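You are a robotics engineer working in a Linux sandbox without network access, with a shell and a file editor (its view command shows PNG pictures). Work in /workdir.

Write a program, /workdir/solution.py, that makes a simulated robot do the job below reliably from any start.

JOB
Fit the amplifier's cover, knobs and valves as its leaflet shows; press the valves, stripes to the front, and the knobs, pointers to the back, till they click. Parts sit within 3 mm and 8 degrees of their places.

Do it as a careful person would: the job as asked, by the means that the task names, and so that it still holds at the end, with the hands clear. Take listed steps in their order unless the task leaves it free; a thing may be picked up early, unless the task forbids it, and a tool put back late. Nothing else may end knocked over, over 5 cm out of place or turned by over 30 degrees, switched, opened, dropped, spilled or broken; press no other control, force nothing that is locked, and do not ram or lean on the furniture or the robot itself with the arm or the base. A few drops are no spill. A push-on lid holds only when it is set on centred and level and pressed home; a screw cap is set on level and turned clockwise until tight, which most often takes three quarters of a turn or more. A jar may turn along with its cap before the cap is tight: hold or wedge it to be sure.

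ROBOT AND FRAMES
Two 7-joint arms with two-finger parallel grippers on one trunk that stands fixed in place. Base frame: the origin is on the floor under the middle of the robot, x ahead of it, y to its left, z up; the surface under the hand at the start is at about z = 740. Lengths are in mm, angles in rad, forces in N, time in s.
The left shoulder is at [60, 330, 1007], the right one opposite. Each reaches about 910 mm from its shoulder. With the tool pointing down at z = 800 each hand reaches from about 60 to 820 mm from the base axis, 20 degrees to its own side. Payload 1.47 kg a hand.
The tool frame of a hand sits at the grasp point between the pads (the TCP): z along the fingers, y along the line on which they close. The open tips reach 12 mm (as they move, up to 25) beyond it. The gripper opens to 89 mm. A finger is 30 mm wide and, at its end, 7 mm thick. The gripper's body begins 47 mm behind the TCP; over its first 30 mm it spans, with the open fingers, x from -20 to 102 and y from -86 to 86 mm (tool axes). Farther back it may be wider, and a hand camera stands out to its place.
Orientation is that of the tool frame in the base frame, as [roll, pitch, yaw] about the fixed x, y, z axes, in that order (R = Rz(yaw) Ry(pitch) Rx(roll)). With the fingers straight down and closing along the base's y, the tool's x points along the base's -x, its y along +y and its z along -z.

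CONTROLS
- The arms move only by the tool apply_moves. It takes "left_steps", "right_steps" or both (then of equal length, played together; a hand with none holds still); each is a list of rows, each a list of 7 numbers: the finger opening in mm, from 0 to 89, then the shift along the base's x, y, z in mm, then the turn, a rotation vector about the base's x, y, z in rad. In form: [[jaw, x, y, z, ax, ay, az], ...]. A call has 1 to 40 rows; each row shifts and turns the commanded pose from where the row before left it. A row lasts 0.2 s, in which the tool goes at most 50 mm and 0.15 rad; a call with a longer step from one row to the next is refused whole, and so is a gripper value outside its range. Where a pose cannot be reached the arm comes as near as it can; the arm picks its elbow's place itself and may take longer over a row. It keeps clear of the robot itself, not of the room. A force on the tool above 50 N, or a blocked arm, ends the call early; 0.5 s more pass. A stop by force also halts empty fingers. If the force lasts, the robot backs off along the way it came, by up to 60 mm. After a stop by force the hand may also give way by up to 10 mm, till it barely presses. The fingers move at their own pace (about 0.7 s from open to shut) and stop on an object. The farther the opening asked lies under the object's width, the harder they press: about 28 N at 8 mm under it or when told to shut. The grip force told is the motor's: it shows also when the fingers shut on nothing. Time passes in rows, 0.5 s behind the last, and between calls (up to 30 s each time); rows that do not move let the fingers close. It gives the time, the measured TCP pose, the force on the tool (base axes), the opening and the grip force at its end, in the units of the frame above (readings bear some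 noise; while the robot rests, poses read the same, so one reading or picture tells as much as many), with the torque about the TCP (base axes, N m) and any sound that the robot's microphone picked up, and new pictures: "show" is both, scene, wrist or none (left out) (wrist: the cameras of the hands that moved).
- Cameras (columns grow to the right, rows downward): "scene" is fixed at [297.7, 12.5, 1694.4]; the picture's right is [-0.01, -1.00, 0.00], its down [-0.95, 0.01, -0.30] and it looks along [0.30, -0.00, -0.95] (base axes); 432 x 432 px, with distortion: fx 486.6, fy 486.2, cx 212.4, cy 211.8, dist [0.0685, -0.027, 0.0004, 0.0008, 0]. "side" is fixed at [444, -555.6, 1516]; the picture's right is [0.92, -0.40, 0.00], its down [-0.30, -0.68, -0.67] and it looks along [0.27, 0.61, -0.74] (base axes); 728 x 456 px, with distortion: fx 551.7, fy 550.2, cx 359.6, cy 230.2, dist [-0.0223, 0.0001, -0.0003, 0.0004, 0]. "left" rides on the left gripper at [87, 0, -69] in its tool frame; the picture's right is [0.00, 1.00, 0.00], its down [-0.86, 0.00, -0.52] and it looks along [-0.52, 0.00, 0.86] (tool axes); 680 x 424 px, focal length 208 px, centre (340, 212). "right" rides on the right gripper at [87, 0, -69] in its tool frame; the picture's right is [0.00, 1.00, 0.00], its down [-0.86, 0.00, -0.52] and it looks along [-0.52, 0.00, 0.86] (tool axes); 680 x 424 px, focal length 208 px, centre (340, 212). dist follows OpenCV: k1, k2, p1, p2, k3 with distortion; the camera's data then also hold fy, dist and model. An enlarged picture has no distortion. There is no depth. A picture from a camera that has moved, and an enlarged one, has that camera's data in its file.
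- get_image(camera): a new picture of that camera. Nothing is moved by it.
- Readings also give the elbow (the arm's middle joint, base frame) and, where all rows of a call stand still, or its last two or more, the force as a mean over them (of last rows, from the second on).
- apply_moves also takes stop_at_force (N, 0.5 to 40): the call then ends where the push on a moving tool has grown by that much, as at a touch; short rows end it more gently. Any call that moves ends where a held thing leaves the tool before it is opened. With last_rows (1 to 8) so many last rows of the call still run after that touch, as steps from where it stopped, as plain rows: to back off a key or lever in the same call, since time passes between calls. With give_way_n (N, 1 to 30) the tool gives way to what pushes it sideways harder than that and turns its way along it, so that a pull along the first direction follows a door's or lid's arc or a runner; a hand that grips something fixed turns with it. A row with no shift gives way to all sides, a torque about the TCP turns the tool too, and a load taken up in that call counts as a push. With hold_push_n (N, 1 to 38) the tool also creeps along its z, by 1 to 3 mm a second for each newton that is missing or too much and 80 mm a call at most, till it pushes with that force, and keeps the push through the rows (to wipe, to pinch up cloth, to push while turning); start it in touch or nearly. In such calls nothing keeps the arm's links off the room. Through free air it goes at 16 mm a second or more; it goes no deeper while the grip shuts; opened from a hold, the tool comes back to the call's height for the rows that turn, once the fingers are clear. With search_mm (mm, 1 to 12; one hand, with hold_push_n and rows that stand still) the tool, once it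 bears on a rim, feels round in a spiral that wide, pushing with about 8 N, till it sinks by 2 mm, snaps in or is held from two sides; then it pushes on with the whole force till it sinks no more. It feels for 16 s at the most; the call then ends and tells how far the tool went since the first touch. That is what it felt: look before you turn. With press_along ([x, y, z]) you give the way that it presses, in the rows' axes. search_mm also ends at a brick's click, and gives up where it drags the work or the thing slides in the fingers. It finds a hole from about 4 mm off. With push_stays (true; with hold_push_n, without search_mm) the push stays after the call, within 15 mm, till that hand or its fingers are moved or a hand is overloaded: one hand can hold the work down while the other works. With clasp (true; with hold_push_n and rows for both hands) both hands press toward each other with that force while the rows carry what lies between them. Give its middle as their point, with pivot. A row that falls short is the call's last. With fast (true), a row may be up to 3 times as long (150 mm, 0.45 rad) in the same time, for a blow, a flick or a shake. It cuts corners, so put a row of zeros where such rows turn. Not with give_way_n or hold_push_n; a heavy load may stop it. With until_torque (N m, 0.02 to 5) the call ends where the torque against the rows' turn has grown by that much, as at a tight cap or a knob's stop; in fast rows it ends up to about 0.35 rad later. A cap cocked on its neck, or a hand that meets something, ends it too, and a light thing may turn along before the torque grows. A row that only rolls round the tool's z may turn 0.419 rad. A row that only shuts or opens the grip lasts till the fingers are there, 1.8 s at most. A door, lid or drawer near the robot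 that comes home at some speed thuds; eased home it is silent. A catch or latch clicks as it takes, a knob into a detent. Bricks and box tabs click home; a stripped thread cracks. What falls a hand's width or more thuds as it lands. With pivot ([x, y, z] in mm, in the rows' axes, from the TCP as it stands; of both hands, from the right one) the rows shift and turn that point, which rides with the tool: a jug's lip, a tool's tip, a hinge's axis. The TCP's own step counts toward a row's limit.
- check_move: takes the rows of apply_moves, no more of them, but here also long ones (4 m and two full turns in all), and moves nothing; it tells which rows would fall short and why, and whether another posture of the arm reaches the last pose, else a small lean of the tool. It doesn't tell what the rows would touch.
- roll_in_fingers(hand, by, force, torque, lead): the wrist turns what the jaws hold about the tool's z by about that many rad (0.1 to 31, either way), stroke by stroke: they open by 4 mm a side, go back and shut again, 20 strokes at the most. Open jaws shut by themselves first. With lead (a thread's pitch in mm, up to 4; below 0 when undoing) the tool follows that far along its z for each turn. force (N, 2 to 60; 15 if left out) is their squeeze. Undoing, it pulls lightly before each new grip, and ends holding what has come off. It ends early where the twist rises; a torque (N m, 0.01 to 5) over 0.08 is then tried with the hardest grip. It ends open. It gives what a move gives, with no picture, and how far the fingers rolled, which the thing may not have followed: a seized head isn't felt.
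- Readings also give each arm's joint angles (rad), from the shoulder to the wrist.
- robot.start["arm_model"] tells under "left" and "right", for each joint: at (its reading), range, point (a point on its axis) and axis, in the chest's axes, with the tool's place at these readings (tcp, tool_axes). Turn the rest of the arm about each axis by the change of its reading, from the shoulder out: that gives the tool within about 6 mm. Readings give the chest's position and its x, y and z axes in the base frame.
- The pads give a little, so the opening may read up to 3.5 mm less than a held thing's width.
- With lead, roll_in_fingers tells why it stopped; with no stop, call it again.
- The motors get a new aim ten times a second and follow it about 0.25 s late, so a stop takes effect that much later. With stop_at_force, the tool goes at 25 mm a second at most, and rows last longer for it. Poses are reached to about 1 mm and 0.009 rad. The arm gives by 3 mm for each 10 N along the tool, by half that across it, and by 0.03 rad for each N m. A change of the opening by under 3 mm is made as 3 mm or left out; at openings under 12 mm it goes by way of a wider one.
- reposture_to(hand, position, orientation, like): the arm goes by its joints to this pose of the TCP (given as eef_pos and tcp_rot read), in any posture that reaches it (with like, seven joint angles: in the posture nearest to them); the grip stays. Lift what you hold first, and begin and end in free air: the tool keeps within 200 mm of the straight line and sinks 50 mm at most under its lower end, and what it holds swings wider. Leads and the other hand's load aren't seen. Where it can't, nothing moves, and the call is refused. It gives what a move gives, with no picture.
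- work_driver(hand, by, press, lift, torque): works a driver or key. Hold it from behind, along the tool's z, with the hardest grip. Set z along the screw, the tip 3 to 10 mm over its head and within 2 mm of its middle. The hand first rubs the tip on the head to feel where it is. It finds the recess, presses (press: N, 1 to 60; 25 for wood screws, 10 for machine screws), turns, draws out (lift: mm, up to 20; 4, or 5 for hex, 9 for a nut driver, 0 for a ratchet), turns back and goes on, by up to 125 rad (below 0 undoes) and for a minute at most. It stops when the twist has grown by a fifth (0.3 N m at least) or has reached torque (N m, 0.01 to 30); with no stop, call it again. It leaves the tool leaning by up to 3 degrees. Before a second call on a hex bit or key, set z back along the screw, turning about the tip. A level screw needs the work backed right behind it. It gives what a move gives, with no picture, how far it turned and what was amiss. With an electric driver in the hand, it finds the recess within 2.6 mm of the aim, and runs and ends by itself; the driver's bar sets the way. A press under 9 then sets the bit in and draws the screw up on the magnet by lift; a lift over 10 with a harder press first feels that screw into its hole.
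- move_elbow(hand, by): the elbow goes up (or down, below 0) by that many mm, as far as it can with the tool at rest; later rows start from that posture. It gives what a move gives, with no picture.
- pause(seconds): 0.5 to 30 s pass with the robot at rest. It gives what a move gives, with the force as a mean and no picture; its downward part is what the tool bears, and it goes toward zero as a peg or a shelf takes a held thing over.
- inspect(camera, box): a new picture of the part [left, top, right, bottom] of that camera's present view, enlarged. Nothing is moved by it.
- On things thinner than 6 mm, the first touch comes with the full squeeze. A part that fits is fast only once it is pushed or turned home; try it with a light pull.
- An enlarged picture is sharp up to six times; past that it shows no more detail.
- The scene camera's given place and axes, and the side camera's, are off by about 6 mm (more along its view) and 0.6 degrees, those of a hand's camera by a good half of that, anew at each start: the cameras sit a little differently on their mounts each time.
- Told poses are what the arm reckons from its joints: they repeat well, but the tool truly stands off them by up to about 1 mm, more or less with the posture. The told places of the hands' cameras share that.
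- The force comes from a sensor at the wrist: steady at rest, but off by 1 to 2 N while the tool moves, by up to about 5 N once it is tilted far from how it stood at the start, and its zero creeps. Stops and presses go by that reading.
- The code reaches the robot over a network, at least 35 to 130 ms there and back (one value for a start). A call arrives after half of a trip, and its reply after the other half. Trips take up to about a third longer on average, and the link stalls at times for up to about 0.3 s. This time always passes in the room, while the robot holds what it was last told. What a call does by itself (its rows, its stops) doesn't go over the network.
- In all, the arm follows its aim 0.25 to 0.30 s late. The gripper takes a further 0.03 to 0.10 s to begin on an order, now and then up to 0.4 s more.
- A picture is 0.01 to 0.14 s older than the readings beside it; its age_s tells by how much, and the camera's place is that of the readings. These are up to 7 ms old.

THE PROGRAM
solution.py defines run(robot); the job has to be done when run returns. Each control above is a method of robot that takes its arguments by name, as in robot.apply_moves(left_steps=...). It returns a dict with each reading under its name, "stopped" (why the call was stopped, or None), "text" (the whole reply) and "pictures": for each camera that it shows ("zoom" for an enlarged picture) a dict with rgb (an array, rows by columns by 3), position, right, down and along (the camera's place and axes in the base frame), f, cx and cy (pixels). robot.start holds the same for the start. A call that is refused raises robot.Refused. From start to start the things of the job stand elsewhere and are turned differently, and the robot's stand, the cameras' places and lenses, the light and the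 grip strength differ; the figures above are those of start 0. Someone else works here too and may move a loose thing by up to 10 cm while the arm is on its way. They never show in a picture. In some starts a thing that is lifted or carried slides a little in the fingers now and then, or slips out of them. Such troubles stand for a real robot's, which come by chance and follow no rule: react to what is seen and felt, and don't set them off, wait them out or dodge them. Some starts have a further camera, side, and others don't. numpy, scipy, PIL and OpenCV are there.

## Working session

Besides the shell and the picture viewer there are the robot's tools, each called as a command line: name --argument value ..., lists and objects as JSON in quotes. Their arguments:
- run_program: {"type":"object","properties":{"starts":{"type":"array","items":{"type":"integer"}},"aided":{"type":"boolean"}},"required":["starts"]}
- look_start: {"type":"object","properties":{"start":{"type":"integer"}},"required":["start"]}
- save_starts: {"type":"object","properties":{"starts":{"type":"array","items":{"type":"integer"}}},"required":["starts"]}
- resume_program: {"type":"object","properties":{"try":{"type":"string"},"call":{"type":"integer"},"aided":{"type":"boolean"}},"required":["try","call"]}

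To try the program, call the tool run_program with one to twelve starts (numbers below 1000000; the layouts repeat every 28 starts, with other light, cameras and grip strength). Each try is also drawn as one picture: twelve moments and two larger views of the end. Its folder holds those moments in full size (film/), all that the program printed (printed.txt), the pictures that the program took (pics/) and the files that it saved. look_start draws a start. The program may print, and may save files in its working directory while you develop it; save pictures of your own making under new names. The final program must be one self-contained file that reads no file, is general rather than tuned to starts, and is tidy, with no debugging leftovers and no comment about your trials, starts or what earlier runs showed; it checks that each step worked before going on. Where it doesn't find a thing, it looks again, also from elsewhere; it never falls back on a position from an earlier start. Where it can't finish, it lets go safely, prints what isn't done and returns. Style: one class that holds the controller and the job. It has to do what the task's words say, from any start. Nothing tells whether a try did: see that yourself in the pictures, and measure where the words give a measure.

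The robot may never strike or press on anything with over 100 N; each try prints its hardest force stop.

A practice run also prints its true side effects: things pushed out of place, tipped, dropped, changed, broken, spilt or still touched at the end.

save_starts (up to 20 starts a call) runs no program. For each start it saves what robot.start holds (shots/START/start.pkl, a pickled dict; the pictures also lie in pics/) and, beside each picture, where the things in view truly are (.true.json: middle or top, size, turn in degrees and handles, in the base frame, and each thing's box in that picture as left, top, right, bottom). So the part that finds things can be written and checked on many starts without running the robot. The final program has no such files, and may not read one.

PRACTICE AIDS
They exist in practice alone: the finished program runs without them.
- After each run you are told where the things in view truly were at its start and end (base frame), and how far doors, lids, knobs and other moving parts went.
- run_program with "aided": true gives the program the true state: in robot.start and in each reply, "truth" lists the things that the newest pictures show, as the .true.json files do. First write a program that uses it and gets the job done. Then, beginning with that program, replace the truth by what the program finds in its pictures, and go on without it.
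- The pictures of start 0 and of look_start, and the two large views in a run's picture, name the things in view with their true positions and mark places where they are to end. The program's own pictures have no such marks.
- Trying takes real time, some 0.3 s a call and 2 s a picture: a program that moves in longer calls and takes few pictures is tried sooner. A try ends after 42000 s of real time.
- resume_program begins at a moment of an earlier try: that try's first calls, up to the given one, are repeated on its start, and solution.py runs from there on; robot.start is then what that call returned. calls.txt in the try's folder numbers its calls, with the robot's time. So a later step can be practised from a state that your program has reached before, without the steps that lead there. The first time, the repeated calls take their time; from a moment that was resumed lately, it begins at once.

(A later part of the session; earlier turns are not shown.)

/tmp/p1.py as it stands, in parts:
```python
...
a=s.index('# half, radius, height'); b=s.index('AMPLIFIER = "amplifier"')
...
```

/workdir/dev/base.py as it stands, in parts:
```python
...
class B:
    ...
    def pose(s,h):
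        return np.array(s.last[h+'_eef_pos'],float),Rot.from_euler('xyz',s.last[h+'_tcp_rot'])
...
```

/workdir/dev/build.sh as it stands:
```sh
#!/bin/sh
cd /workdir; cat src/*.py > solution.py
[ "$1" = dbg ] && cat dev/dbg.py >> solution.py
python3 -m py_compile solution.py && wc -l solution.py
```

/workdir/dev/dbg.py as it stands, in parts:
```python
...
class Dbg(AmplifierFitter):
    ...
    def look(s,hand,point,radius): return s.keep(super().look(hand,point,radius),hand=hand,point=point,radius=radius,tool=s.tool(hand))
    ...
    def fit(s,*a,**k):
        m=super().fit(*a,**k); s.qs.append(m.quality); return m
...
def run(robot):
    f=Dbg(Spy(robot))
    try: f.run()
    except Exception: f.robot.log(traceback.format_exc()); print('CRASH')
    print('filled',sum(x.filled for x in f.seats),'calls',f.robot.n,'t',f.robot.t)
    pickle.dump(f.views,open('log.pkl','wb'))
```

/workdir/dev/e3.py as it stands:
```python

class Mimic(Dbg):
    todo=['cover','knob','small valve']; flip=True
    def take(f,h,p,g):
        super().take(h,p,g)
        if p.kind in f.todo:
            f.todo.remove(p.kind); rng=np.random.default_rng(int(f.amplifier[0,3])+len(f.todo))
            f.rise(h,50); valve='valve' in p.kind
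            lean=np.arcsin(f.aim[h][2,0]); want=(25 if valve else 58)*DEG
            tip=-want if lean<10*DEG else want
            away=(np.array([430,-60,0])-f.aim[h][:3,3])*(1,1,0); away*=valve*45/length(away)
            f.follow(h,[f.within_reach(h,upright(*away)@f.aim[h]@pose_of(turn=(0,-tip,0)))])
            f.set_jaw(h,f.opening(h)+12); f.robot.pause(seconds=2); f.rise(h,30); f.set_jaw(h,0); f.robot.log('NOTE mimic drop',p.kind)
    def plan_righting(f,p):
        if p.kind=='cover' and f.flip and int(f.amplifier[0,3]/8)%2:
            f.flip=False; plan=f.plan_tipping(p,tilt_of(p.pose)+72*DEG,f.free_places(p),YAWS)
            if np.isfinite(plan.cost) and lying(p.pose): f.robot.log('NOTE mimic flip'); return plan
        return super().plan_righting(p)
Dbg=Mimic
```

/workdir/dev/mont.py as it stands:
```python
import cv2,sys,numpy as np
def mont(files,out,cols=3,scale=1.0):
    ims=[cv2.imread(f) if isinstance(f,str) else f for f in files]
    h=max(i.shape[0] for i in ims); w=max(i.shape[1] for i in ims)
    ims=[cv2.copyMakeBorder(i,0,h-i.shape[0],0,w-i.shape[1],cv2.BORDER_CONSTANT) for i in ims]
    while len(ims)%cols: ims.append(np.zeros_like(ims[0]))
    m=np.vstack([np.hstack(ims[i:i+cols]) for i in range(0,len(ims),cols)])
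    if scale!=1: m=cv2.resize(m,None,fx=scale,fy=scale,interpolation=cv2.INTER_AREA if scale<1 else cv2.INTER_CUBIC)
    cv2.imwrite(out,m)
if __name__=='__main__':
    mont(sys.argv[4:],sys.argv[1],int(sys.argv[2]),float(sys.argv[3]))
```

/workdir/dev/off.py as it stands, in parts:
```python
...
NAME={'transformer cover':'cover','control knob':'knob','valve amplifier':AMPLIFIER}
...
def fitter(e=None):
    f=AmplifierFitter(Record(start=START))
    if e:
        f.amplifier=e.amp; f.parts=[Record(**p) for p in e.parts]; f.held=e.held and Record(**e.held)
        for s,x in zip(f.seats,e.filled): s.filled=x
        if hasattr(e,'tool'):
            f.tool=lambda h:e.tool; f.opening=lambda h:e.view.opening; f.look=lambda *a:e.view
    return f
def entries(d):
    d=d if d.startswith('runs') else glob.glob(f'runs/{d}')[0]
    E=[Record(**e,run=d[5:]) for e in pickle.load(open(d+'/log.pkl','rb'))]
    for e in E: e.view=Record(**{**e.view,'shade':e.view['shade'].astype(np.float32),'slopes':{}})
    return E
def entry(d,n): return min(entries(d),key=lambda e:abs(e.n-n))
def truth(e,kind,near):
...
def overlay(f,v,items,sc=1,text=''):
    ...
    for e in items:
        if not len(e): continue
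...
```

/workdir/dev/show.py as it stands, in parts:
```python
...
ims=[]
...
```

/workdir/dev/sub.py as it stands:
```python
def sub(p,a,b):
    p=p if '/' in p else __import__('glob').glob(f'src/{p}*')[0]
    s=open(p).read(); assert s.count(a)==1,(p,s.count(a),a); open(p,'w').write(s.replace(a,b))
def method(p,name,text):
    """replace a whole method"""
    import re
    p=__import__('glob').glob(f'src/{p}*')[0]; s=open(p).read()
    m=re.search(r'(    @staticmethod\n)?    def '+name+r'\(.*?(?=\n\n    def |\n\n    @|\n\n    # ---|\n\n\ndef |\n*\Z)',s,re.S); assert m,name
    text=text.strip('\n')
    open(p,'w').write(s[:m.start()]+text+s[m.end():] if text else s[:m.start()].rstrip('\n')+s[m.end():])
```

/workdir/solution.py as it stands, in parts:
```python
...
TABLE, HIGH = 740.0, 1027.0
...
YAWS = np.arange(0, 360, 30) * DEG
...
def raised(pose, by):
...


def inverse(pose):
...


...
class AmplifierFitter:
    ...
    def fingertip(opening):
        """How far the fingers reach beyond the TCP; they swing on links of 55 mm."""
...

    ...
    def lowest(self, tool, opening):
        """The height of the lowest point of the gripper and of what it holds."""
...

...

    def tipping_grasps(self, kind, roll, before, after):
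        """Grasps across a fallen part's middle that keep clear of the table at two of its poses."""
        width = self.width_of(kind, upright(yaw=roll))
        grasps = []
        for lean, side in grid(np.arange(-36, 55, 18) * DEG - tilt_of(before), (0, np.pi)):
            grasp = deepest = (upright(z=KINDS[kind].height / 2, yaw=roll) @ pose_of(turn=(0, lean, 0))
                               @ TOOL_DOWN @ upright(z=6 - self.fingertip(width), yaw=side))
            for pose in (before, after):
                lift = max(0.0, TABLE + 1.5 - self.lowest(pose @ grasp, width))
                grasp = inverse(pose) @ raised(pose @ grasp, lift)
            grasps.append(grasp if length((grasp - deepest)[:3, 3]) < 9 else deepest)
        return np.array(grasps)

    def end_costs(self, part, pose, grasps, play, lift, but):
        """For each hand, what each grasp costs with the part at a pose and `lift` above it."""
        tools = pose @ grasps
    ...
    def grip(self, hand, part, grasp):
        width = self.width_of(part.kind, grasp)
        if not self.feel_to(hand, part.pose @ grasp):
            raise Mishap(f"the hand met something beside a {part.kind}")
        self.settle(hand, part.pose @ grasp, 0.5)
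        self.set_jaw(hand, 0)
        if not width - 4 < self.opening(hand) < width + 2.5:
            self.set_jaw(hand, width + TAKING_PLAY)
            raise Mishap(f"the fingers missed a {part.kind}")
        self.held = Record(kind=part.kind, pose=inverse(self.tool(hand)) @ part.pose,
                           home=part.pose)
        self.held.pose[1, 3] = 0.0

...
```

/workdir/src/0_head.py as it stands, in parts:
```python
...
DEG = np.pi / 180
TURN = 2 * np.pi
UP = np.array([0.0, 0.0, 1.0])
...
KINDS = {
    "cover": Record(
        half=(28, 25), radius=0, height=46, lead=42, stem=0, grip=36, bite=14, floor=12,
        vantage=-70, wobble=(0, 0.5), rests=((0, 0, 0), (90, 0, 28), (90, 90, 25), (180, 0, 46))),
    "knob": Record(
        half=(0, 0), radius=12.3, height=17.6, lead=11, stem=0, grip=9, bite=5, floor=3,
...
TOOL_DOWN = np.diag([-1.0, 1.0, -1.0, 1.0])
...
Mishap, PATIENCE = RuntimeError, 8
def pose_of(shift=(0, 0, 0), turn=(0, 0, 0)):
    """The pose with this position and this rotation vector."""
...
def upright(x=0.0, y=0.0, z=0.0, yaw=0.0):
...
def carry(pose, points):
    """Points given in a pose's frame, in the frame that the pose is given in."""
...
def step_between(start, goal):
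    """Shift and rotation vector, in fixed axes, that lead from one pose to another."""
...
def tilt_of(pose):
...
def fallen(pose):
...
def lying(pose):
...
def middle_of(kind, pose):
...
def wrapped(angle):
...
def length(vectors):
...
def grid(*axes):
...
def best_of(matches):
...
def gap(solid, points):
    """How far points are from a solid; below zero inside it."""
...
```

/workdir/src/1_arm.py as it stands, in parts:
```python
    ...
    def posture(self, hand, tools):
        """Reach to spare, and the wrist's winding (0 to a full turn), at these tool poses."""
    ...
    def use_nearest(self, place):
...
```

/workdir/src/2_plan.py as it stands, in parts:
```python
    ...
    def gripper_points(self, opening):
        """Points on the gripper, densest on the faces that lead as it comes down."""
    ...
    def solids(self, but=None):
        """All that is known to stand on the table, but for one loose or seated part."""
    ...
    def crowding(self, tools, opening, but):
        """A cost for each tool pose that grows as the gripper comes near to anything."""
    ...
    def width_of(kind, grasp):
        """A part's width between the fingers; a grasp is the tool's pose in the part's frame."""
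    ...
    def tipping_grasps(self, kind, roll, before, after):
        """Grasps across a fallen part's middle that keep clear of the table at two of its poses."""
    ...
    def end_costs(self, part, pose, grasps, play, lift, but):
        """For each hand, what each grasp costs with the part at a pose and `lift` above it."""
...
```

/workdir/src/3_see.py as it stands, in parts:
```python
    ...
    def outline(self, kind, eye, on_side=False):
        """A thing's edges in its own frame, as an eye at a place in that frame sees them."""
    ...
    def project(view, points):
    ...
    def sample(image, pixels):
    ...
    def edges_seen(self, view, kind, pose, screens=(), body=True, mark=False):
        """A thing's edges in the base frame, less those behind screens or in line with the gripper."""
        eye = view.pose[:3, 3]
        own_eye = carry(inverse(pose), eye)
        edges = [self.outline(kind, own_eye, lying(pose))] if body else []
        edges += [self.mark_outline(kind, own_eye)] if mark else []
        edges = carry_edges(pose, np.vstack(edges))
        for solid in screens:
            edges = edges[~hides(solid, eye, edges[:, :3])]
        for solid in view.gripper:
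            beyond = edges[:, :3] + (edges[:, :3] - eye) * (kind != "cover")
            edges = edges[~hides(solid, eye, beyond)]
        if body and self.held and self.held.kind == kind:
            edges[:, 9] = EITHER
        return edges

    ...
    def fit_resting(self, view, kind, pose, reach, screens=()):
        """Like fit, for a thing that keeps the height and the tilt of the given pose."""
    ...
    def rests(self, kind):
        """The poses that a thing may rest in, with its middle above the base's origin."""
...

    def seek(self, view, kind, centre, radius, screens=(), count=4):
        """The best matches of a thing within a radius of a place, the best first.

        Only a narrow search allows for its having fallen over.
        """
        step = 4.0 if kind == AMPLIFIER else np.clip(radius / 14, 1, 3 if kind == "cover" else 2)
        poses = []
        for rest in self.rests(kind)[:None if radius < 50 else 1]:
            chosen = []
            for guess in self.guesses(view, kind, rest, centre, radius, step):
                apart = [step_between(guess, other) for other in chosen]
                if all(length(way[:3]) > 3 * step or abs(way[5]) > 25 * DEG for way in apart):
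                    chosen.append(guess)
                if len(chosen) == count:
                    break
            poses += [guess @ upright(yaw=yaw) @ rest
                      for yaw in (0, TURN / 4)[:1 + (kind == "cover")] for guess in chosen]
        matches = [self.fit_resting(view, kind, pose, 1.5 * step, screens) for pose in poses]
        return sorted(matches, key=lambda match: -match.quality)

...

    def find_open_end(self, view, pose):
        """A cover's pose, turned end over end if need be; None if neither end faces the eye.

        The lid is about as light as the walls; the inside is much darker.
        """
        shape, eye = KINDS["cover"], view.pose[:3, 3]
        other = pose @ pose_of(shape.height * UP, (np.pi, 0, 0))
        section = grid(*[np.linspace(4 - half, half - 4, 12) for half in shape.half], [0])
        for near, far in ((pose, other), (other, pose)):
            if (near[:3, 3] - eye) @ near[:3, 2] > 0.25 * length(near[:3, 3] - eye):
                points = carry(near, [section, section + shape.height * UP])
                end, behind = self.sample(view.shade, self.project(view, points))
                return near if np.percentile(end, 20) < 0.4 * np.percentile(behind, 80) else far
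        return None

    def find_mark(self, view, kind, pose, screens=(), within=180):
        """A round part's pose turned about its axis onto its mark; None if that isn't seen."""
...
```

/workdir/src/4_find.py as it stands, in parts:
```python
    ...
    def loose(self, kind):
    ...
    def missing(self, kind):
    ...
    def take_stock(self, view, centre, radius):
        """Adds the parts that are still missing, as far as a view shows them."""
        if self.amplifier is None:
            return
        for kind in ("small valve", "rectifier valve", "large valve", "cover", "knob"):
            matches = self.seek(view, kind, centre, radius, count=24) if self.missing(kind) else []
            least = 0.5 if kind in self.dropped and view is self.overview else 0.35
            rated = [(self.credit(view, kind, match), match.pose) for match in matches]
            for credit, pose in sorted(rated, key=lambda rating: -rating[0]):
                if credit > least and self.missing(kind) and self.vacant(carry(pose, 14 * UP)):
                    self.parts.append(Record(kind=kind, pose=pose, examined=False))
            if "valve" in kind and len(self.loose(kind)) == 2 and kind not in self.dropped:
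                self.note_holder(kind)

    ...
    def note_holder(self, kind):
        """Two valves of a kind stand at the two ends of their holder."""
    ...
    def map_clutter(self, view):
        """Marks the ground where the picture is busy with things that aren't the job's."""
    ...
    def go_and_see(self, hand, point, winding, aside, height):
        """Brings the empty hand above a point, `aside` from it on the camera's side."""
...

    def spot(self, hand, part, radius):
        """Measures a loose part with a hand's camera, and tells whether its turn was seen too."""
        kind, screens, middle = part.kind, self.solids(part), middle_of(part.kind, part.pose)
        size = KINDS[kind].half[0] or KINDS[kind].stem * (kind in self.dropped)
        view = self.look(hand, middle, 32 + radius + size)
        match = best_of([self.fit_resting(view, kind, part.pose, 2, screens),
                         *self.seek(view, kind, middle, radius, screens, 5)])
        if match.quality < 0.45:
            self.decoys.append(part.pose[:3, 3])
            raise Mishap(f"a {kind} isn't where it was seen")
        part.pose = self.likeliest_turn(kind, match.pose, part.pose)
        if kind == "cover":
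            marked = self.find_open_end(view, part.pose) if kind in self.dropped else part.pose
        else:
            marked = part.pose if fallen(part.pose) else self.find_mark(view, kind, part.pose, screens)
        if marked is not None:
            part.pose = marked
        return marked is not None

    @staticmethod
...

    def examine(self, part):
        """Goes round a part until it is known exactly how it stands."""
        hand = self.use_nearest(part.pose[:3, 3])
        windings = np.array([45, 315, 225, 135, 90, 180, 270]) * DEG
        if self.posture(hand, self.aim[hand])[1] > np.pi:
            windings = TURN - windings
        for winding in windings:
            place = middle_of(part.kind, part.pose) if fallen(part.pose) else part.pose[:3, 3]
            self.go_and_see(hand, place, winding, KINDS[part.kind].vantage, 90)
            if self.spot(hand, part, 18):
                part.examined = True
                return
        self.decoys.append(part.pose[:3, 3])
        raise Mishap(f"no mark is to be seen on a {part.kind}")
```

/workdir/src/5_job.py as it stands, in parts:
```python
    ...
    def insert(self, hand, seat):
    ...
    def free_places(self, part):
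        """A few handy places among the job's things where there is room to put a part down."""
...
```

View /workdir/view/b.png

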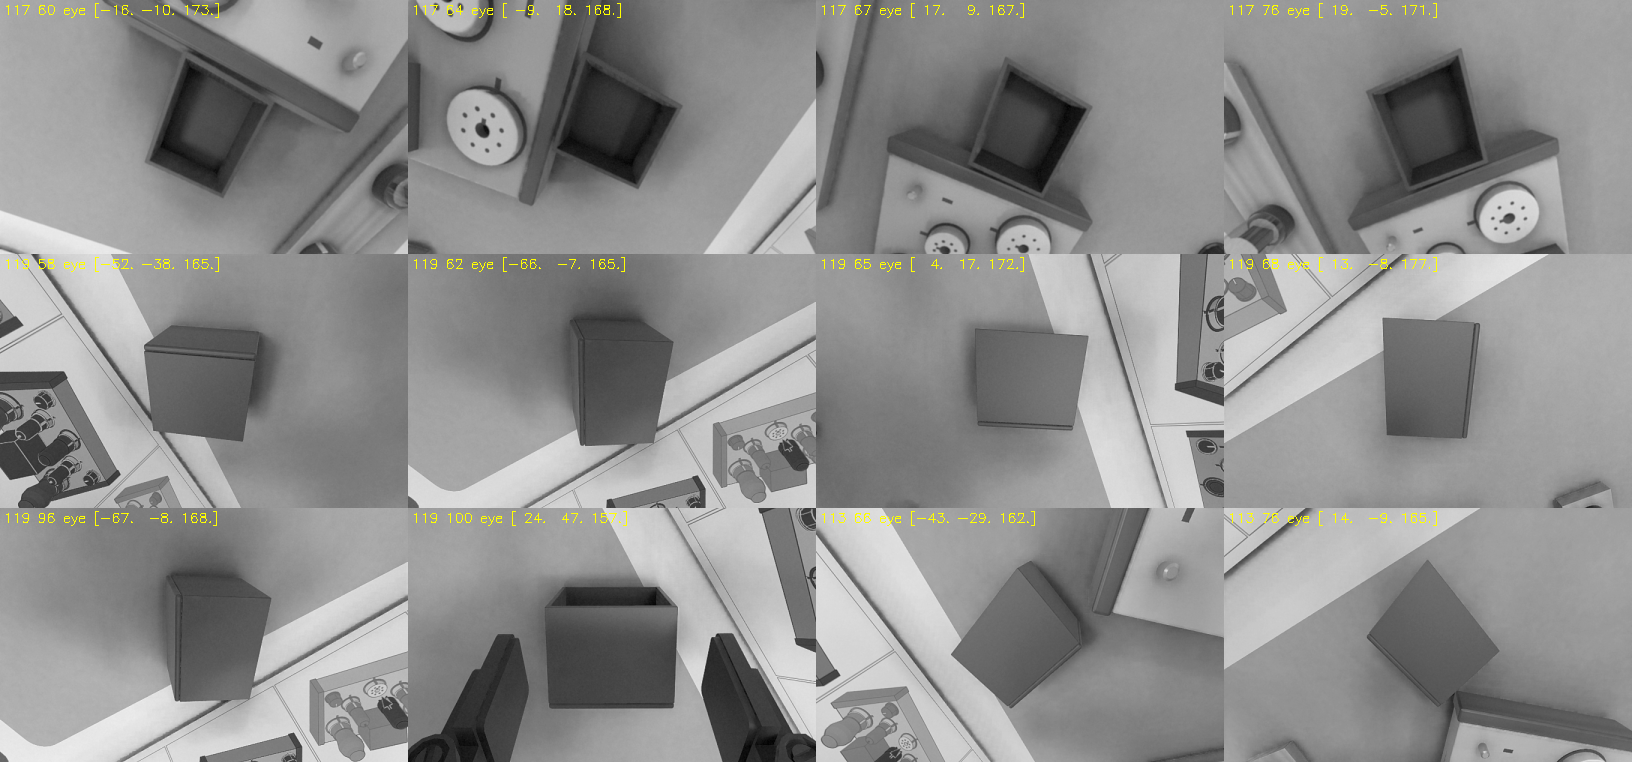

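```bash
cd /workdir; cat > /tmp/p7.py <<'EOF'
import sys; sys.path.insert(0,'dev')
from sub import *
sub('3','''    def seek(self, view, kind, centre, radius, screens=(), count=4):
        """The best matches of a thing within a radius of a place, the best first.

        Only a narrow search allows for its having fallen over.
        """''','''    def seek(self, view, kind, centre, radius, screens=(), count=5, rests=None):
        """The best matches of a thing within a radius of a place, the best first."""''')
sub('3','for rest in self.rests(kind)[:None if radius < 50 else 1]:','for rest in rests or self.rests(kind)[:1]:')
method('3','find_open_end','''
    def openness(self, view, pose):
        """Above zero if a cover is as dark as its inside where this pose has its open end.

        Zero if that end doesn't face the eye.
        """
        shape, ray = KINDS["cover"], (pose - view.pose)[:3, 3]
        section = grid(*[np.linspace(4 - half, half - 4, 12) for half in shape.half], [0])
        ends = self.sample(view.shade, self.project(view, carry(pose, [section, section + shape.height * UP])))
        darkness = 0.4 - np.percentile(ends[0], 20) / (np.percentile(ends, 90) + 1)
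        return darkness * max(0.0, ray @ pose[:3, 2] / length(ray) - 0.1)
''')
sub('4','''            matches = self.seek(view, kind, centre, radius, count=24) if self.missing(kind) else []
''','''            rests = self.rests(kind) if radius < 50 else None
            matches = self.seek(view, kind, centre, radius, (), 24, rests) if self.missing(kind) else []
''')
method('4','likeliest_turn','''
    def find_rest(self, hand, part):
        """Looks from three sides at a part that may have fallen, to tell how it lies."""
        kind, screens, middle = part.kind, self.solids(part), middle_of(part.kind, part.pose)
        views, matches = [], []
        for winding in (60 * DEG, 180 * DEG, 300 * DEG):
            self.go_and_see(hand, middle, winding, 0, 100)
            views.append(self.look(hand, middle, 75))
            matches += self.seek(views[-1], kind, middle, 24, screens, rests=self.rests(kind))[:8]
        match = best_of(self.cross_check(views, kind, match.pose, screens) for match in matches)
        if match.quality > 0.35:
            ends = match.pose, match.pose @ pose_of(KINDS[kind].height * UP, (np.pi, 0, 0))
            part.pose = max(ends[:1 + (kind == "cover")],
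                            key=lambda end: sum(self.openness(view, end) for view in views))

    def cross_check(self, views, kind, pose, screens):
        """How well several views agree with one pose of a part."""
        fits = [self.fit(view, kind, pose, [0.5] * 6, 2, screens=screens) for view in views]
        merits = [fit.quality - 0.07 * length((fit.pose - pose)[:3, 3]) for fit in fits]
        return Record(pose=pose, quality=np.mean(merits))
''')
method('4','spot','''
    def spot(self, hand, part, radius):
        """Measures a loose part with a hand's camera, and tells whether its turn was seen too."""
        kind, screens, middle = part.kind, self.solids(part), middle_of(part.kind, part.pose)
        size = KINDS[kind].half[0] + KINDS[kind].stem * lying(part.pose)
        view, rest = self.look(hand, middle, 32 + radius + size), upright(*-middle[:2]) @ part.pose
        match = best_of([self.fit_resting(view, kind, part.pose, 2, screens),
                         *self.seek(view, kind, middle, radius, screens, rests=[rest])])
        if match.quality < 0.45:
            self.decoys.append(part.pose[:3, 3])
            raise Mishap(f"a {kind} isn't where it was seen")
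        if kind == "cover":
            turn = wrapped(2 * step_between(rest, match.pose)[5]) / 2
            match.pose = upright(*middle_of(kind, match.pose)[:2], 0, turn) @ rest
        plain = kind == "cover" or fallen(rest)
        marked = match.pose if plain else self.find_mark(view, kind, match.pose, screens)
        part.pose = match.pose if marked is None else marked
        return marked is not None
''')
sub('4','''        windings = np.array([45''','''        if part.kind in self.dropped:
            self.find_rest(hand, part)
        windings = np.array([45''')
EOF
python3 /tmp/p7.py; dev/build.sh; cat > dev/t_fall7.py <<'EOF'
exec(open('dev/off.py').read())
for d in sorted(glob.glob('runs/029_*')):
  E=[e for e in entries(d) if e.caller=='run' and hasattr(e,'hand')]
  for G in zip(E[::3],E[1::3],E[2::3]):
    e=G[0]; t=min(e.truth,key=lambda t:length(e.point-t['centre'])); k=NAME.get(t['name'],t['name'])
    if not(80<t['tilt']<100 or t['tilt']>175): continue
    f=fitter(e); f.dropped[k]=1; p=Record(kind=k,pose=upright(*e.point[:2]+(9,-12))@f.rests(k)[0]); f.parts=[p]
    V=iter(G); f.look=lambda *a:next(V).view; f.go_and_see=lambda *a:0; C=[]; cc=f.cross_check
    f.cross_check=lambda *a:(C.append(cc(*a)),C[-1])[1]
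    t0=time.time(); f.find_rest('left',p); b=best_of(C)
    other=max([c.quality for c in C if abs(middle_of(k,c.pose)-middle_of(k,b.pose))[2]>1 or (abs if k=='cover' else float)(c.pose[:3,2]@b.pose[:3,2])<.9],default=0)
    c=carry(p.pose,UP*(KINDS[k].height-KINDS[k].stem)/2)
    print(e.run[-3:],k[:5],t['tilt'],round(tilt_of(p.pose)/DEG),(c-t['centre']).round(1),f'dir {np.degrees(np.arctan2(p.pose[1,2],p.pose[0,2])):.0f} q{b.quality:.2f}/{other:.2f} {time.time()-t0:.0f}s',
      *([np.array([f.openness(g.view,P) for g in G]) for P in (p.pose,p.pose@pose_of((0,0,46),(np.pi,0,0)))] if k=='cover' else []))
for s,n in (('030_start117',60),('030_start117',76),('030_start117',26),('030_start119',28),('030_start113',30)):
    e=entry(s,n); t=truth(e,'cover',e.point); f=fitter(e)
    print(s,n,t['tilt'],round(f.openness(e.view,upright(*t['centre'][:2],786,t['yaw']*DEG)@TOOL_DOWN),2))
EOF
python3 dev/t_fall7.py
```

```text
1544 solution.py
106 small 92 92 [-0.3  0.5  0.2] dir 133 q0.56/0.25 3s
106 knob 98 98 [-0.4 -0.  -0.2] dir 145 q0.80/0.36 3s
112 small 92 92 [-0.2 -1.3  0.2] dir 52 q0.53/0.23 3s
112 small 92 92 [ 2.  -0.9  0.2] dir -172 q0.57/0.37 3s
112 knob 180 180 [ 0.4 -0.7  0.2] dir 0 q0.59/0.37 3s
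112 knob 180 180 [-0.1 -0.5  0.2] dir 0 q0.86/0.37 3s
113 cover 90 90 [0.4 1.  0. ] dir -133 q0.90/0.58 8s [-0.    0.    0.02] [-0.06 -0.   -0.  ]
113 large 86 86 [-1.4 -0.8  0.4] dir -32 q0.68/0.30 3s
113 recti 91 91 [ 0.5  0.6 -0.5] dir 173 q0.56/0.35 3s
113 small 92 92 [-0.4  0.2  0.2] dir 49 q0.64/0.23 3s
113 small 92 92 [-0.   0.7  0.2] dir 134 q0.57/0.30 3s
113 knob 180 180 [0.5 0.1 0.2] dir 0 q0.79/0.35 3s
117 cover 90 90 [ 0.5 -0.9  0. ] dir -89 q0.78/0.50 8s [-0.   -0.    0.09] [-0.1 -0.  -0. ]
117 small 92 92 [-0.6 -0.5  0.2] dir 72 q0.58/0.28 3s
117 small 92 92 [-1.8 -0.   0.2] dir -45 q0.52/0.30 3s
117 knob 180 0 [  9.  -12.    0.8] dir 0 q0.19/0.19 3s
030_start117 60 180 0.02
030_start117 76 180 0.03
030_start117 26 0 -0.35
030_start119 28 0 -0.29
030_start113 30 0 -0.27
```

```bash
cd /workdir; sed -i 's/darkness = 0.4 - np/darkness = 0.53 - np/' src/3_see.py; dev/build.sh dbg; cat dev/e3.py >> solution.py
```

```text
1613 solution.py
```

run_program --starts '[117,119,112,113]' --aided true

```text
start 117: the program ran to its end; ended at 725 s after 252 calls; force stops 0; side effects: none; picture: runs/031_start117/film.png
truly, at the start (base frame, mm): valve amplifier middle [503.0, 93.0, 783.0], turned 179.0 degrees; transformer cover middle [659.0, 9.0, 763.0], turned 64.0 degrees; large valve middle [685.0, 211.0, 790.0], turned -59.0 degrees; large valve middle [537.0, 236.0, 790.0], turned -154.0 degrees; rectifier valve middle [611.0, 223.0, 782.0], turned -129.0 degrees; small valve middle [493.0, -95.0, 777.0], turned -39.0 degrees; small valve middle [433.0, -96.0, 777.0], turned -124.0 degrees; control knob middle [627.0, -186.0, 749.0], turned -154.0 degrees; control knob middle [595.0, -119.0, 749.0], turned -29.0 degrees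; gauze panel middle [512.0, -300.0, 787.0], turned -90.0 degrees; short valve holder middle [463.0, -95.0, 748.0], turned -89.0 degrees; gauze panel middle [554.0, -300.0, 787.0], turned -90.0 degrees; gauze panel middle [596.0, -300.0, 787.0], turned -90.0 degrees; gauze panel middle [638.0, -300.0, 787.0], turned -90.0 degrees; panel holder middle [575.0, -300.0, 748.0], turned -90.0 degrees; long valve holder middle [611.0, 223.0, 748.0], turned -99.0 degrees
truly, at the end (base frame, mm): valve amplifier middle [503.0, 93.0, 783.0], turned 179.0 degrees; transformer cover middle [631.0, 85.0, 763.0], turned -5.0 degrees; large valve middle [685.0, 211.0, 790.0], turned -59.0 degrees; large valve middle [537.0, 236.0, 790.0], turned -154.0 degrees; rectifier valve middle [611.0, 223.0, 782.0], turned -129.0 degrees; small valve middle [493.0, -95.0, 777.0], turned -39.0 degrees; small valve middle [433.0, -96.0, 777.0], turned -124.0 degrees; control knob middle [627.0, -186.0, 749.0], turned -154.0 degrees; control knob middle [595.0, -119.0, 749.0], turned -29.0 degrees; thumb nut middle [469.0, -490.0, 748.0], turned -90.0 degrees; thumb nut middle [469.0, -420.0, 748.0], turned -90.0 degrees; cheese safe frame middle [578.0, -455.0, 797.0], turned -90.0 degrees; gauze panel middle [512.0, -300.0, 787.0], turned -90.0 degrees; gauze panel middle [554.0, -300.0, 787.0], turned -90.0 degrees; gauze panel middle [596.0, -300.0, 787.0], turned -90.0 degrees; panel holder middle [575.0, -300.0, 748.0], turned -90.0 degrees
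Interrupted: a part has slipped out of the fingers.
Interrupted: a cover isn't where it was seen.
Interrupted: a cover isn't where it was seen.
Interrupted: a cover isn't where it was seen.
Interrupted: a cover isn't where it was seen.
Interrupted: a cover isn't where it was seen.
Interrupted: a cover isn't where it was seen.
Interrupted: a cover isn't where it was seen.
Not done: a cover isn't fitted; a knob isn't fitted; a knob isn't fitted; a large valve isn't fitted; a large valve isn't fitted; a small valve isn't fitted; a small valve isn't fitted; a rectifier valve isn't fitted.
filled 0 calls 252 t 725.2

start 119: the program ran to its end; ended at 1323 s after 752 calls; force stops 0; side effects: none; picture: runs/031_start119/film.png
truly, at the start (base frame, mm): valve amplifier middle [502.0, -15.0, 783.0], turned -157.0 degrees; transformer cover middle [708.0, -47.0, 763.0], turned -114.0 degrees; large valve middle [637.0, 196.0, 790.0], turned -47.0 degrees; large valve middle [488.0, 188.0, 790.0], turned -142.0 degrees; rectifier valve middle [563.0, 192.0, 782.0], turned -117.0 degrees; small valve middle [620.0, -150.0, 777.0], turned -40.0 degrees; small valve middle [560.0, -150.0, 777.0], turned -125.0 degrees; control knob middle [618.0, -233.0, 749.0], turned 38.0 degrees; control knob middle [440.0, -171.0, 749.0], turned -24.0 degrees; gauze panel middle [562.0, -350.0, 787.0], turned -90.0 degrees; short valve holder middle [590.0, -150.0, 748.0], turned -90.0 degrees; gauze panel middle [604.0, -350.0, 787.0], turned -90.0 degrees; long valve holder middle [563.0, 192.0, 748.0], turned -87.0 degrees; gauze panel middle [646.0, -350.0, 787.0], turned -90.0 degrees; panel holder middle [625.0, -350.0, 748.0], turned -90.0 degrees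; gauze panel middle [688.0, -350.0, 787.0], turned -90.0 degrees
truly, at the end (base frame, mm): valve amplifier middle [502.0, -15.0, 783.0], turned -157.0 degrees; transformer cover middle [517.0, -47.0, 807.0], turned -157.0 degrees; large valve middle [457.0, -66.0, 829.0], turned -157.0 degrees; large valve middle [571.0, -18.0, 829.0], turned -157.0 degrees; rectifier valve middle [486.0, 24.0, 821.0], turned -157.0 degrees; small valve middle [532.0, 17.0, 817.0], turned -158.0 degrees; small valve middle [458.0, -13.0, 817.0], turned -158.0 degrees; control knob middle [420.0, 1.0, 793.0], turned -158.0 degrees; control knob middle [549.0, 55.0, 793.0], turned -158.0 degrees; thumb nut middle [519.0, -470.0, 748.0], turned -90.0 degrees; thumb nut middle [519.0, -540.0, 748.0], turned -90.0 degrees; gauze panel middle [562.0, -350.0, 787.0], turned -90.0 degrees; gauze panel middle [604.0, -350.0, 787.0], turned -90.0 degrees; cheese safe frame middle [628.0, -505.0, 797.0], turned -90.0 degrees; gauze panel middle [646.0, -350.0, 787.0], turned -90.0 degrees; panel holder middle [625.0, -350.0, 748.0], turned -90.0 degrees
Interrupted: a part has slipped out of the fingers.
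Interrupted: a part has slipped out of the fingers.
Interrupted: a part has slipped out of the fingers.
Interrupted: a small valve isn't where it was seen.
The amplifier is complete.
filled 8 calls 752 t 1323.2

start 112: the program ran to its end; ended at 694 s after 248 calls; force stops 0; side effects: none; picture: runs/031_start112/film.png
truly, at the start (base frame, mm): valve amplifier middle [527.0, 3.0, 783.0], turned -144.0 degrees; transformer cover middle [690.0, -32.0, 763.0], turned 81.0 degrees; large valve middle [686.0, 168.0, 790.0], turned -59.0 degrees; large valve middle [538.0, 192.0, 790.0], turned -154.0 degrees; rectifier valve middle [612.0, 180.0, 782.0], turned -129.0 degrees; small valve middle [637.0, -152.0, 777.0], turned -47.0 degrees; small valve middle [577.0, -145.0, 777.0], turned -132.0 degrees; control knob middle [687.0, -224.0, 749.0], turned -139.0 degrees; control knob middle [455.0, -168.0, 749.0], turned 4.0 degrees; short valve holder middle [607.0, -148.0, 748.0], turned -97.0 degrees; gauze panel middle [562.0, -350.0, 787.0], turned -90.0 degrees; gauze panel middle [604.0, -350.0, 787.0], turned -90.0 degrees; gauze panel middle [646.0, -350.0, 787.0], turned -90.0 degrees; long valve holder middle [612.0, 180.0, 748.0], turned -99.0 degrees; panel holder middle [625.0, -350.0, 748.0], turned -90.0 degrees; gauze panel middle [688.0, -350.0, 787.0], turned -90.0 degrees
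truly, at the end (base frame, mm): 
Interrupted: a part has slipped out of the fingers.
Interrupted: a cover isn't where it was seen.
Interrupted: a cover isn't where it was seen.
Interrupted: a cover isn't where it was seen.
Interrupted: a cover isn't where it was seen.
Interrupted: a cover isn't where it was seen.
Interrupted: a cover isn't where it was seen.
Interrupted: a cover isn't where it was seen.
Not done: a cover isn't fitted; a knob isn't fitted; a knob isn't fitted; a large valve isn't fitted; a large valve isn't fitted; a small valve isn't fitted; a small valve isn't fitted; a rectifier valve isn't fitted.
filled 0 calls 248 t 694.0

start 113: the program ran to its end; ended at 707 s after 251 calls; force stops 0; side effects: none; picture: runs/031_start113/film.png
truly, at the start (base frame, mm): valve amplifier middle [594.0, -90.0, 783.0], turned 144.0 degrees; transformer cover middle [773.0, -180.0, 763.0], turned 167.0 degrees; large valve middle [708.0, 82.0, 790.0], turned -54.0 degrees; large valve middle [559.0, 91.0, 790.0], turned -149.0 degrees; rectifier valve middle [634.0, 86.0, 782.0], turned -124.0 degrees; small valve middle [593.0, -255.0, 777.0], turned -53.0 degrees; small valve middle [534.0, -241.0, 777.0], turned -138.0 degrees; control knob middle [693.0, -245.0, 749.0], turned -115.0 degrees; control knob middle [465.0, -278.0, 749.0], turned -30.0 degrees; long valve holder middle [634.0, 86.0, 748.0], turned -94.0 degrees; short valve holder middle [563.0, -248.0, 748.0], turned -103.0 degrees; gauze panel middle [562.0, -450.0, 787.0], turned -90.0 degrees; gauze panel middle [604.0, -450.0, 787.0], turned -90.0 degrees; gauze panel middle [646.0, -450.0, 787.0], turned -90.0 degrees; panel holder middle [625.0, -450.0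, 748.0], turned -90.0 degrees
truly, at the end (base frame, mm): valve amplifier middle [594.0, -90.0, 783.0], turned 144.0 degrees; transformer cover middle [745.0, -94.0, 765.0], turned -164.0 degrees; large valve middle [708.0, 82.0, 790.0], turned -54.0 degrees; large valve middle [559.0, 91.0, 790.0], turned -149.0 degrees; rectifier valve middle [634.0, 86.0, 782.0], turned -124.0 degrees; small valve middle [593.0, -255.0, 777.0], turned -53.0 degrees; small valve middle [534.0, -241.0, 777.0], turned -138.0 degrees; control knob middle [693.0, -245.0, 749.0], turned -115.0 degrees; control knob middle [465.0, -278.0, 749.0], turned -30.0 degrees; gauze panel middle [562.0, -450.0, 787.0], turned -90.0 degrees; thumb nut middle [519.0, -570.0, 748.0], turned -90.0 degrees; gauze panel middle [604.0, -450.0, 787.0], turned -90.0 degrees; thumb nut middle [519.0, -640.0, 748.0], turned -90.0 degrees; gauze panel middle [646.0, -450.0, 787.0], turned -90.0 degrees; panel holder middle [625.0, -450.0, 748.0], turned -90.0 degrees; cheese safe frame middle [628.0, -605.0, 797.0], turned -90.0 degrees
Interrupted: a part has slipped out of the fingers.
Interrupted: no hand can bring a cover to its place.
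Interrupted: no hand can bring a cover to its place.
Interrupted: no hand can bring a cover to its place.
Interrupted: no hand can bring a cover to its place.
Interrupted: no hand can bring a cover to its place.
Interrupted: no hand can bring a cover to its place.
Interrupted: no hand can bring a cover to its place.
Not done: a cover isn't fitted; a knob isn't fitted; a knob isn't fitted; a large valve isn't fitted; a large valve isn't fitted; a small valve isn't fitted; a small valve isn't fitted; a rectifier valve isn't fitted.
filled 0 calls 251 t 707.4
```

```bash
cd /workdir; for s in 117 112 113; do echo == $s; grep "spot\|plan_r\|set_down\|mimic\|  cover\|thud" runs/031_start$s/log.txt | sed 's/RuntimeError//' | sed -n '4,12p' | cut -c1-110; done; echo == 119; grep "plan_r\|set_down\|mimic\|RAISED\|/9\|/18\|/8" runs/031_start119/log.txt | cut -c1-130 | head -30; python3 dev/show.py 3 0.4 031_start117:66 031_start112:66 031_start113:68; python3 - <<'EOF'
exec(open('dev/off.py').read())
f=fitter(); ims=[cv2.imread('view/a.png')]
T=[]
for s in (117,112,113):
    E=entries(f'031_start{s}'); e=[e for e in E if not hasattr(e,'hand')][1]
    T.append(overlay(f,e.view,[],.4,str(s))[160:460,120:400])
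ims.append(np.hstack(T)); mont(ims,'view/a.png',1)
EOF
```

```text
== 117
[44] NOTE mimic drop cover
[74] spot RAISED ("a cover isn't where it was seen") q0.33
[102] spot RAISED ("a cover isn't where it was seen") q0.31
[131] spot RAISED ("a cover isn't where it was seen") q0.36
[160] spot RAISED ("a cover isn't where it was seen") q0.39
[189] spot RAISED ("a cover isn't where it was seen") q0.36
[218] spot RAISED ("a cover isn't where it was seen") q0.33
[247] spot RAISED ("a cover isn't where it was seen") q0.33
== 112
[39] NOTE mimic drop cover
[70] spot RAISED ("a cover isn't where it was seen") q0.36
[98] spot RAISED ("a cover isn't where it was seen") q0.33
[127] spot RAISED ("a cover isn't where it was seen") q0.42
[156] spot RAISED ("a cover isn't where it was seen") q0.36
[185] spot RAISED ("a cover isn't where it was seen") q0.42
[214] spot RAISED ("a cover isn't where it was seen") q0.33
[243] spot RAISED ("a cover isn't where it was seen") q0.39
== 113
[43] NOTE mimic drop cover
[74] spot right cover True err [-0.8  0.4 -0. ] yaw -0.4 tilt 90/90 q0.57 
[74] plan_righting NOTE cover cost inf left tilt 90->90 lean [-36. -36.]  
[102] spot right cover True err [ 0.7 -0.5 -0. ] yaw -0.4 tilt 90/90 q0.60 
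[102] plan_righting NOTE cover cost inf left tilt 90->90 lean [-36. -36.]  
[130] spot right cover True err [-0.3  0.3 -0. ] yaw 0.4 tilt 90/90 q0.54 
[130] plan_righting NOTE cover cost inf left tilt 90->90 lean [-36. -36.]  
[159] spot right cover True err [ 0.  0. -0.] yaw 0.4 tilt 90/90 q0.55 
[159] plan_righting NOTE cover cost inf left tilt 90->90 lean [-36. -36.]  
== 119
[42] NOTE mimic drop cover
[44] gauge RAISED RuntimeError('a part has slipped out of the fingers') q0.00
[72] spot right cover True err [1.1 0.4 0. ] yaw -179.9 tilt 90/90 q0.73 
[72] plan_righting NOTE cover cost 23 right tilt 90->18 lean [ 36. -36.]  
[76] spot right cover True err [2.  1.9 0. ] yaw -179.9 tilt 90/90 q0.81 
[85] gauge err [ 0.3  0.4 -1.2] yaw -179.7 tilt 19/18 change [ 0.7  0.3 -0.8 -0.1  1.1 -0.3] w55.9 q0.92 
[109] set_down NOTE [643.8  73.6 747.7]  
[186] NOTE mimic drop knob
[188] gauge RAISED RuntimeError('a part has slipped out of the fingers') q0.00
[285] press None 3.3/3 3.1/5 3.0/8 3.0/12 2.9/13 2.5/18 2.1/20 2.1/23 1.8/25 end [ 0.7  0.4  1.8 -1.3 -2.2 24.9]  
[408] press None 10.7/0 9.8/1 9.0/2 9.0/5 8.0/5 7.6/6 6.2/6 6.1/8 5.5/11 5.2/13 5.0/14 4.8/14 4.3/17 4.2/18 4.0/19 0.1/15 end [ 0.
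[458] press None 11.0/1 9.8/1 9.1/2 8.4/5 7.9/6 7.3/8 6.1/8 6.0/9 5.6/12 5.3/14 4.7/16 4.5/17 4.3/19 0.4/14 end [-0.2 -0.4  0.4  0
[498] NOTE mimic drop small valve
[500] gauge RAISED RuntimeError('a part has slipped out of the fingers') q0.00
[545] spot RAISED RuntimeError("a small valve isn't where it was seen") q0.25
[589] spot right small valve True err [ 0.3 -0.2  0.2] yaw -91.9 tilt 92/92 q0.67 
[589] plan_righting NOTE small valve cost 45 right tilt 92->0 lean [-36.  56.]  
[593] spot right small valve True err [-0.3  1.2  0.2] yaw -92.2 tilt 92/92 q0.83 
[614] press None 10.2/0 8.9/0 6.9/1 5.7/0 3.9/0 2.8/0 1.5/0 0.1/0 -0.2/3 -0.4/8 end [ 0.5  0.5 -0.4 -1.7 -1.4  7.6]  
[616] set_down NOTE [ 559.9 -148.3  756. ]  
[663] press None 11.2/-0 10.4/-0 9.0/1 8.0/2 7.7/4 7.0/5 5.9/6 5.4/8 4.8/10 4.5/11 4.6/12 4.2/14 4.0/16 0.0/11 end [ 0.2  0.5  0. 
[702] press None 11.6/-0 10.1/0 9.3/3 8.6/4 8.3/5 7.8/5 6.4/6 6.3/8 5.6/10 5.2/11 5.2/12 4.9/14 4.7/16 0.6/12 end [ 0.4  0.4  0.6 
[745] press None 10.3/0 9.5/1 9.1/4 8.2/4 7.8/5 7.5/7 5.8/8 5.5/10 5.0/12 4.8/14 4.6/15 4.5/17 0.5/17 end [ 0.5  0.2  0.5 -2.8 -0.
```

View /workdir/view/a.png

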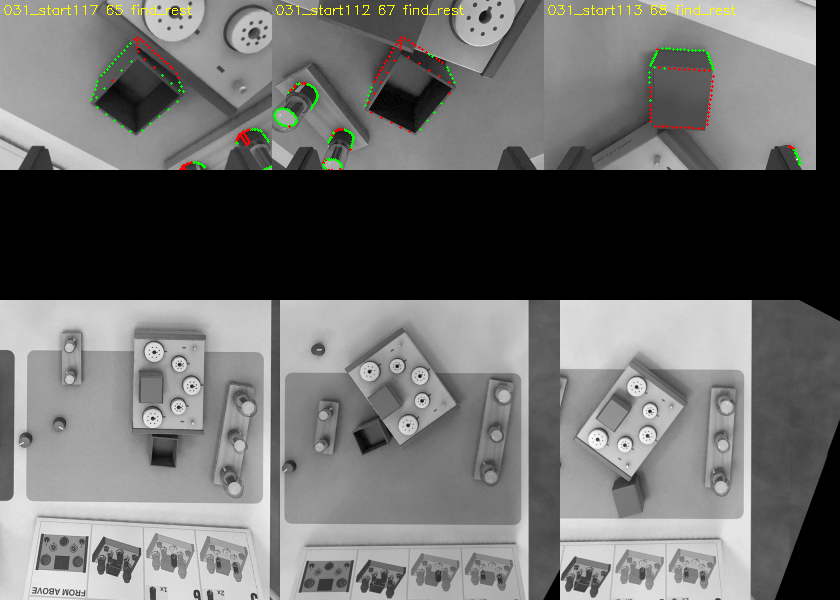

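```bash
cd /workdir && cat > /tmp/p8.py <<'EOF'
import sys; sys.path.insert(0,'dev')
from sub import *
sub('3','self.outline(kind, own_eye, lying(pose))','self.outline(kind, own_eye, fallen(pose))')
for p in ('src/3_see.py',):
    s=open(p).read(); open(p,'w').write(s.replace('on_side','toppled'))
method('4','examine','''
    def examine(self, part):
        """Goes round a part until it is known exactly how it stands."""
        hand = self.use_nearest(part.pose[:3, 3])
        if part.kind in self.dropped:
            self.find_rest(hand, part)
        windings = np.array([45, 315, 225, 135, 90, 180, 270]) * DEG
        if self.posture(hand, self.aim[hand])[1] > np.pi:
            windings = TURN - windings
        for winding in windings:
            if not part.examined:
                self.go_and_see(hand, part.pose[:3, 3], winding, KINDS[part.kind].vantage, 90)
                part.examined = self.spot(hand, part, 18)
        if not part.examined:
            self.decoys.append(part.pose[:3, 3])
            raise Mishap(f"no mark is to be seen on a {part.kind}")
''')
sub('4','''for view in views))

    def cross_check''','''for view in views))
            part.examined = fallen(part.pose)

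    def cross_check''')
EOF
python3 /tmp/p8.py; cat > dev/t_fall8.py <<'EOF'
exec(open('dev/off.py').read())
for s in sys.argv[1:]:
  E=entries(s); tops=[e for e in E if not hasattr(e,'hand')]; e0=[e for e in E if hasattr(e,'hand')][2]
  G=[e for e in E if e.caller=='find_rest'][:3]; e=G[0]
  g=fitter(e0); [g.note_holder(k) for k in ('small valve','large valve')]
  f=fitter(e); f.holders=g.holders; f.overview=tops[1].view; f.map_clutter(f.overview); k='cover'; f.dropped[k]=np.eye(4); p=f.loose(k)[0]
  V=iter(G); f.look=lambda *a:next(V).view; f.go_and_see=lambda *a:0; f.find_rest('left',p)
  print(s,middle_of(k,p.pose),p.pose[:3,2],np.array(f.free_places(p))[:,:2].round().tolist())
  pl=f.plan_righting(p); print('  ',pl.cost,pl.hand,tilt_of(pl.goal)/DEG,np.degrees(np.arcsin([(p.pose@pl.grasp)[2,0],(pl.goal@pl.grasp)[2,0]])))
  if not np.isfinite(pl.cost):
    roll=np.arctan2(-p.pose[2,1],-p.pose[2,0]); gr=f.tipping_grasps(k,roll,p.pose,p.pose); T=p.pose@gr
    print(f.crowding(T,f.width_of(k,gr[0])+14,p)); print(f.posture('right',T)); print(f.end_costs(p,p.pose,gr,14,20,p))
    pts=np.einsum("nij,mj->nmi", T[:, :3, :3], f.gripper_points(f.width_of(k,gr[0])+14))+T[:,None,:3,3]
    print(np.min([gap(x,pts).min(1) for x in f.solids(p)],0))
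EOF
python3 dev/t_fall8.py 031_start117 031_start112 031_start113
```

```text
031_start117 [631.69  85.51 763.  ] [-0.  0. -1.] [[580.0, -35.0], [650.0, -35.0], [650.0, 70.0], [685.0, 70.0], [632.0, 86.0]]
   17.763390276778228 left 107.99999914622636 [-18.  54.]
031_start112 [622.26 -58.45 763.  ] [ 0.  0. -1.] [[650.0, -70.0], [685.0, 35.0], [622.0, -58.0]]
   22.566462912368568 right 108.0 [ 36. -36.]
031_start113 [744.78 -94.24 765.  ] [-0.27  0.96  0.  ] [[475.0, -175.0], [720.0, -35.0], [720.0, -175.0], [745.0, -94.0]]
   inf left 90.0 [-36. -36.]
[inf inf inf inf inf inf inf inf inf inf inf inf]
(array([ -8.35,  -8.35,   0.21,   0.21,   0.15,   0.15,  -8.53,  -8.53, -24.93, -24.93, -47.35, -47.35]), array([1.72, 4.86, 1.62, 4.76, 1.52, 4.66, 1.42, 4.56, 1.33, 4.48, 1.28, 4.42]))
{'left': array([inf, inf, inf, inf, inf, inf, inf, inf, inf, inf, inf, inf]), 'right': array([inf, inf, inf, inf, inf, inf, inf, inf, inf, inf, inf, inf])}
[-5.9  -5.9  -5.1  -5.1  -6.67 -6.67 -7.63 -7.63 -7.86 -7.86 -7.36 -7.36]
```

```bash
cd /workdir && cat > /tmp/p9.py <<'EOF'
import sys; sys.path.insert(0,'dev')
from sub import *
method('2','tipping_grasps','''
    def tipping_grasps(self, kind, roll, before, after):
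        """Grasps across a fallen part's middle that keep clear of the table at two of its poses."""
        shape, grasps = KINDS[kind], []
        level = upright(z=shape.height / 2, yaw=roll) @ pose_of(turn=(0, -tilt_of(before), 0))
        for side, lean in grid(YAWS[::6 if shape.radius else 3], np.arange(-54, 55, 18) * DEG):
            grasp = level @ upright(yaw=side) @ pose_of(turn=(0, lean, 0)) @ TOOL_DOWN
            width = self.width_of(kind, grasp)
            grasp = deepest = grasp @ upright(z=6 - self.fingertip(width))
            for pose in (before, after):
                lift = max(0.0, TABLE + 1.5 - self.lowest(pose @ grasp, width))
                grasp = inverse(pose) @ raised(pose @ grasp, lift)
            grasps.append(grasp if length((grasp - deepest)[:3, 3]) < 9 else deepest)
        return np.array(grasps)
''')
sub('5','self.held.pose[1, 3] = 0.0','self.held.pose[1, 3] -= middle_of(part.kind, self.held.pose)[1]')
EOF
python3 /tmp/p9.py; python3 dev/t_fall8.py 031_start113; dev/build.sh dbg; cat dev/e3.py >> solution.py
```

```text
031_start113 [744.78 -94.24 765.  ] [-0.27  0.96  0.  ] [[475.0, -175.0], [720.0, -35.0], [720.0, -175.0], [745.0, -94.0]]
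   3.9132186825755473 right 90.0 [18. 18.]
1614 solution.py
```

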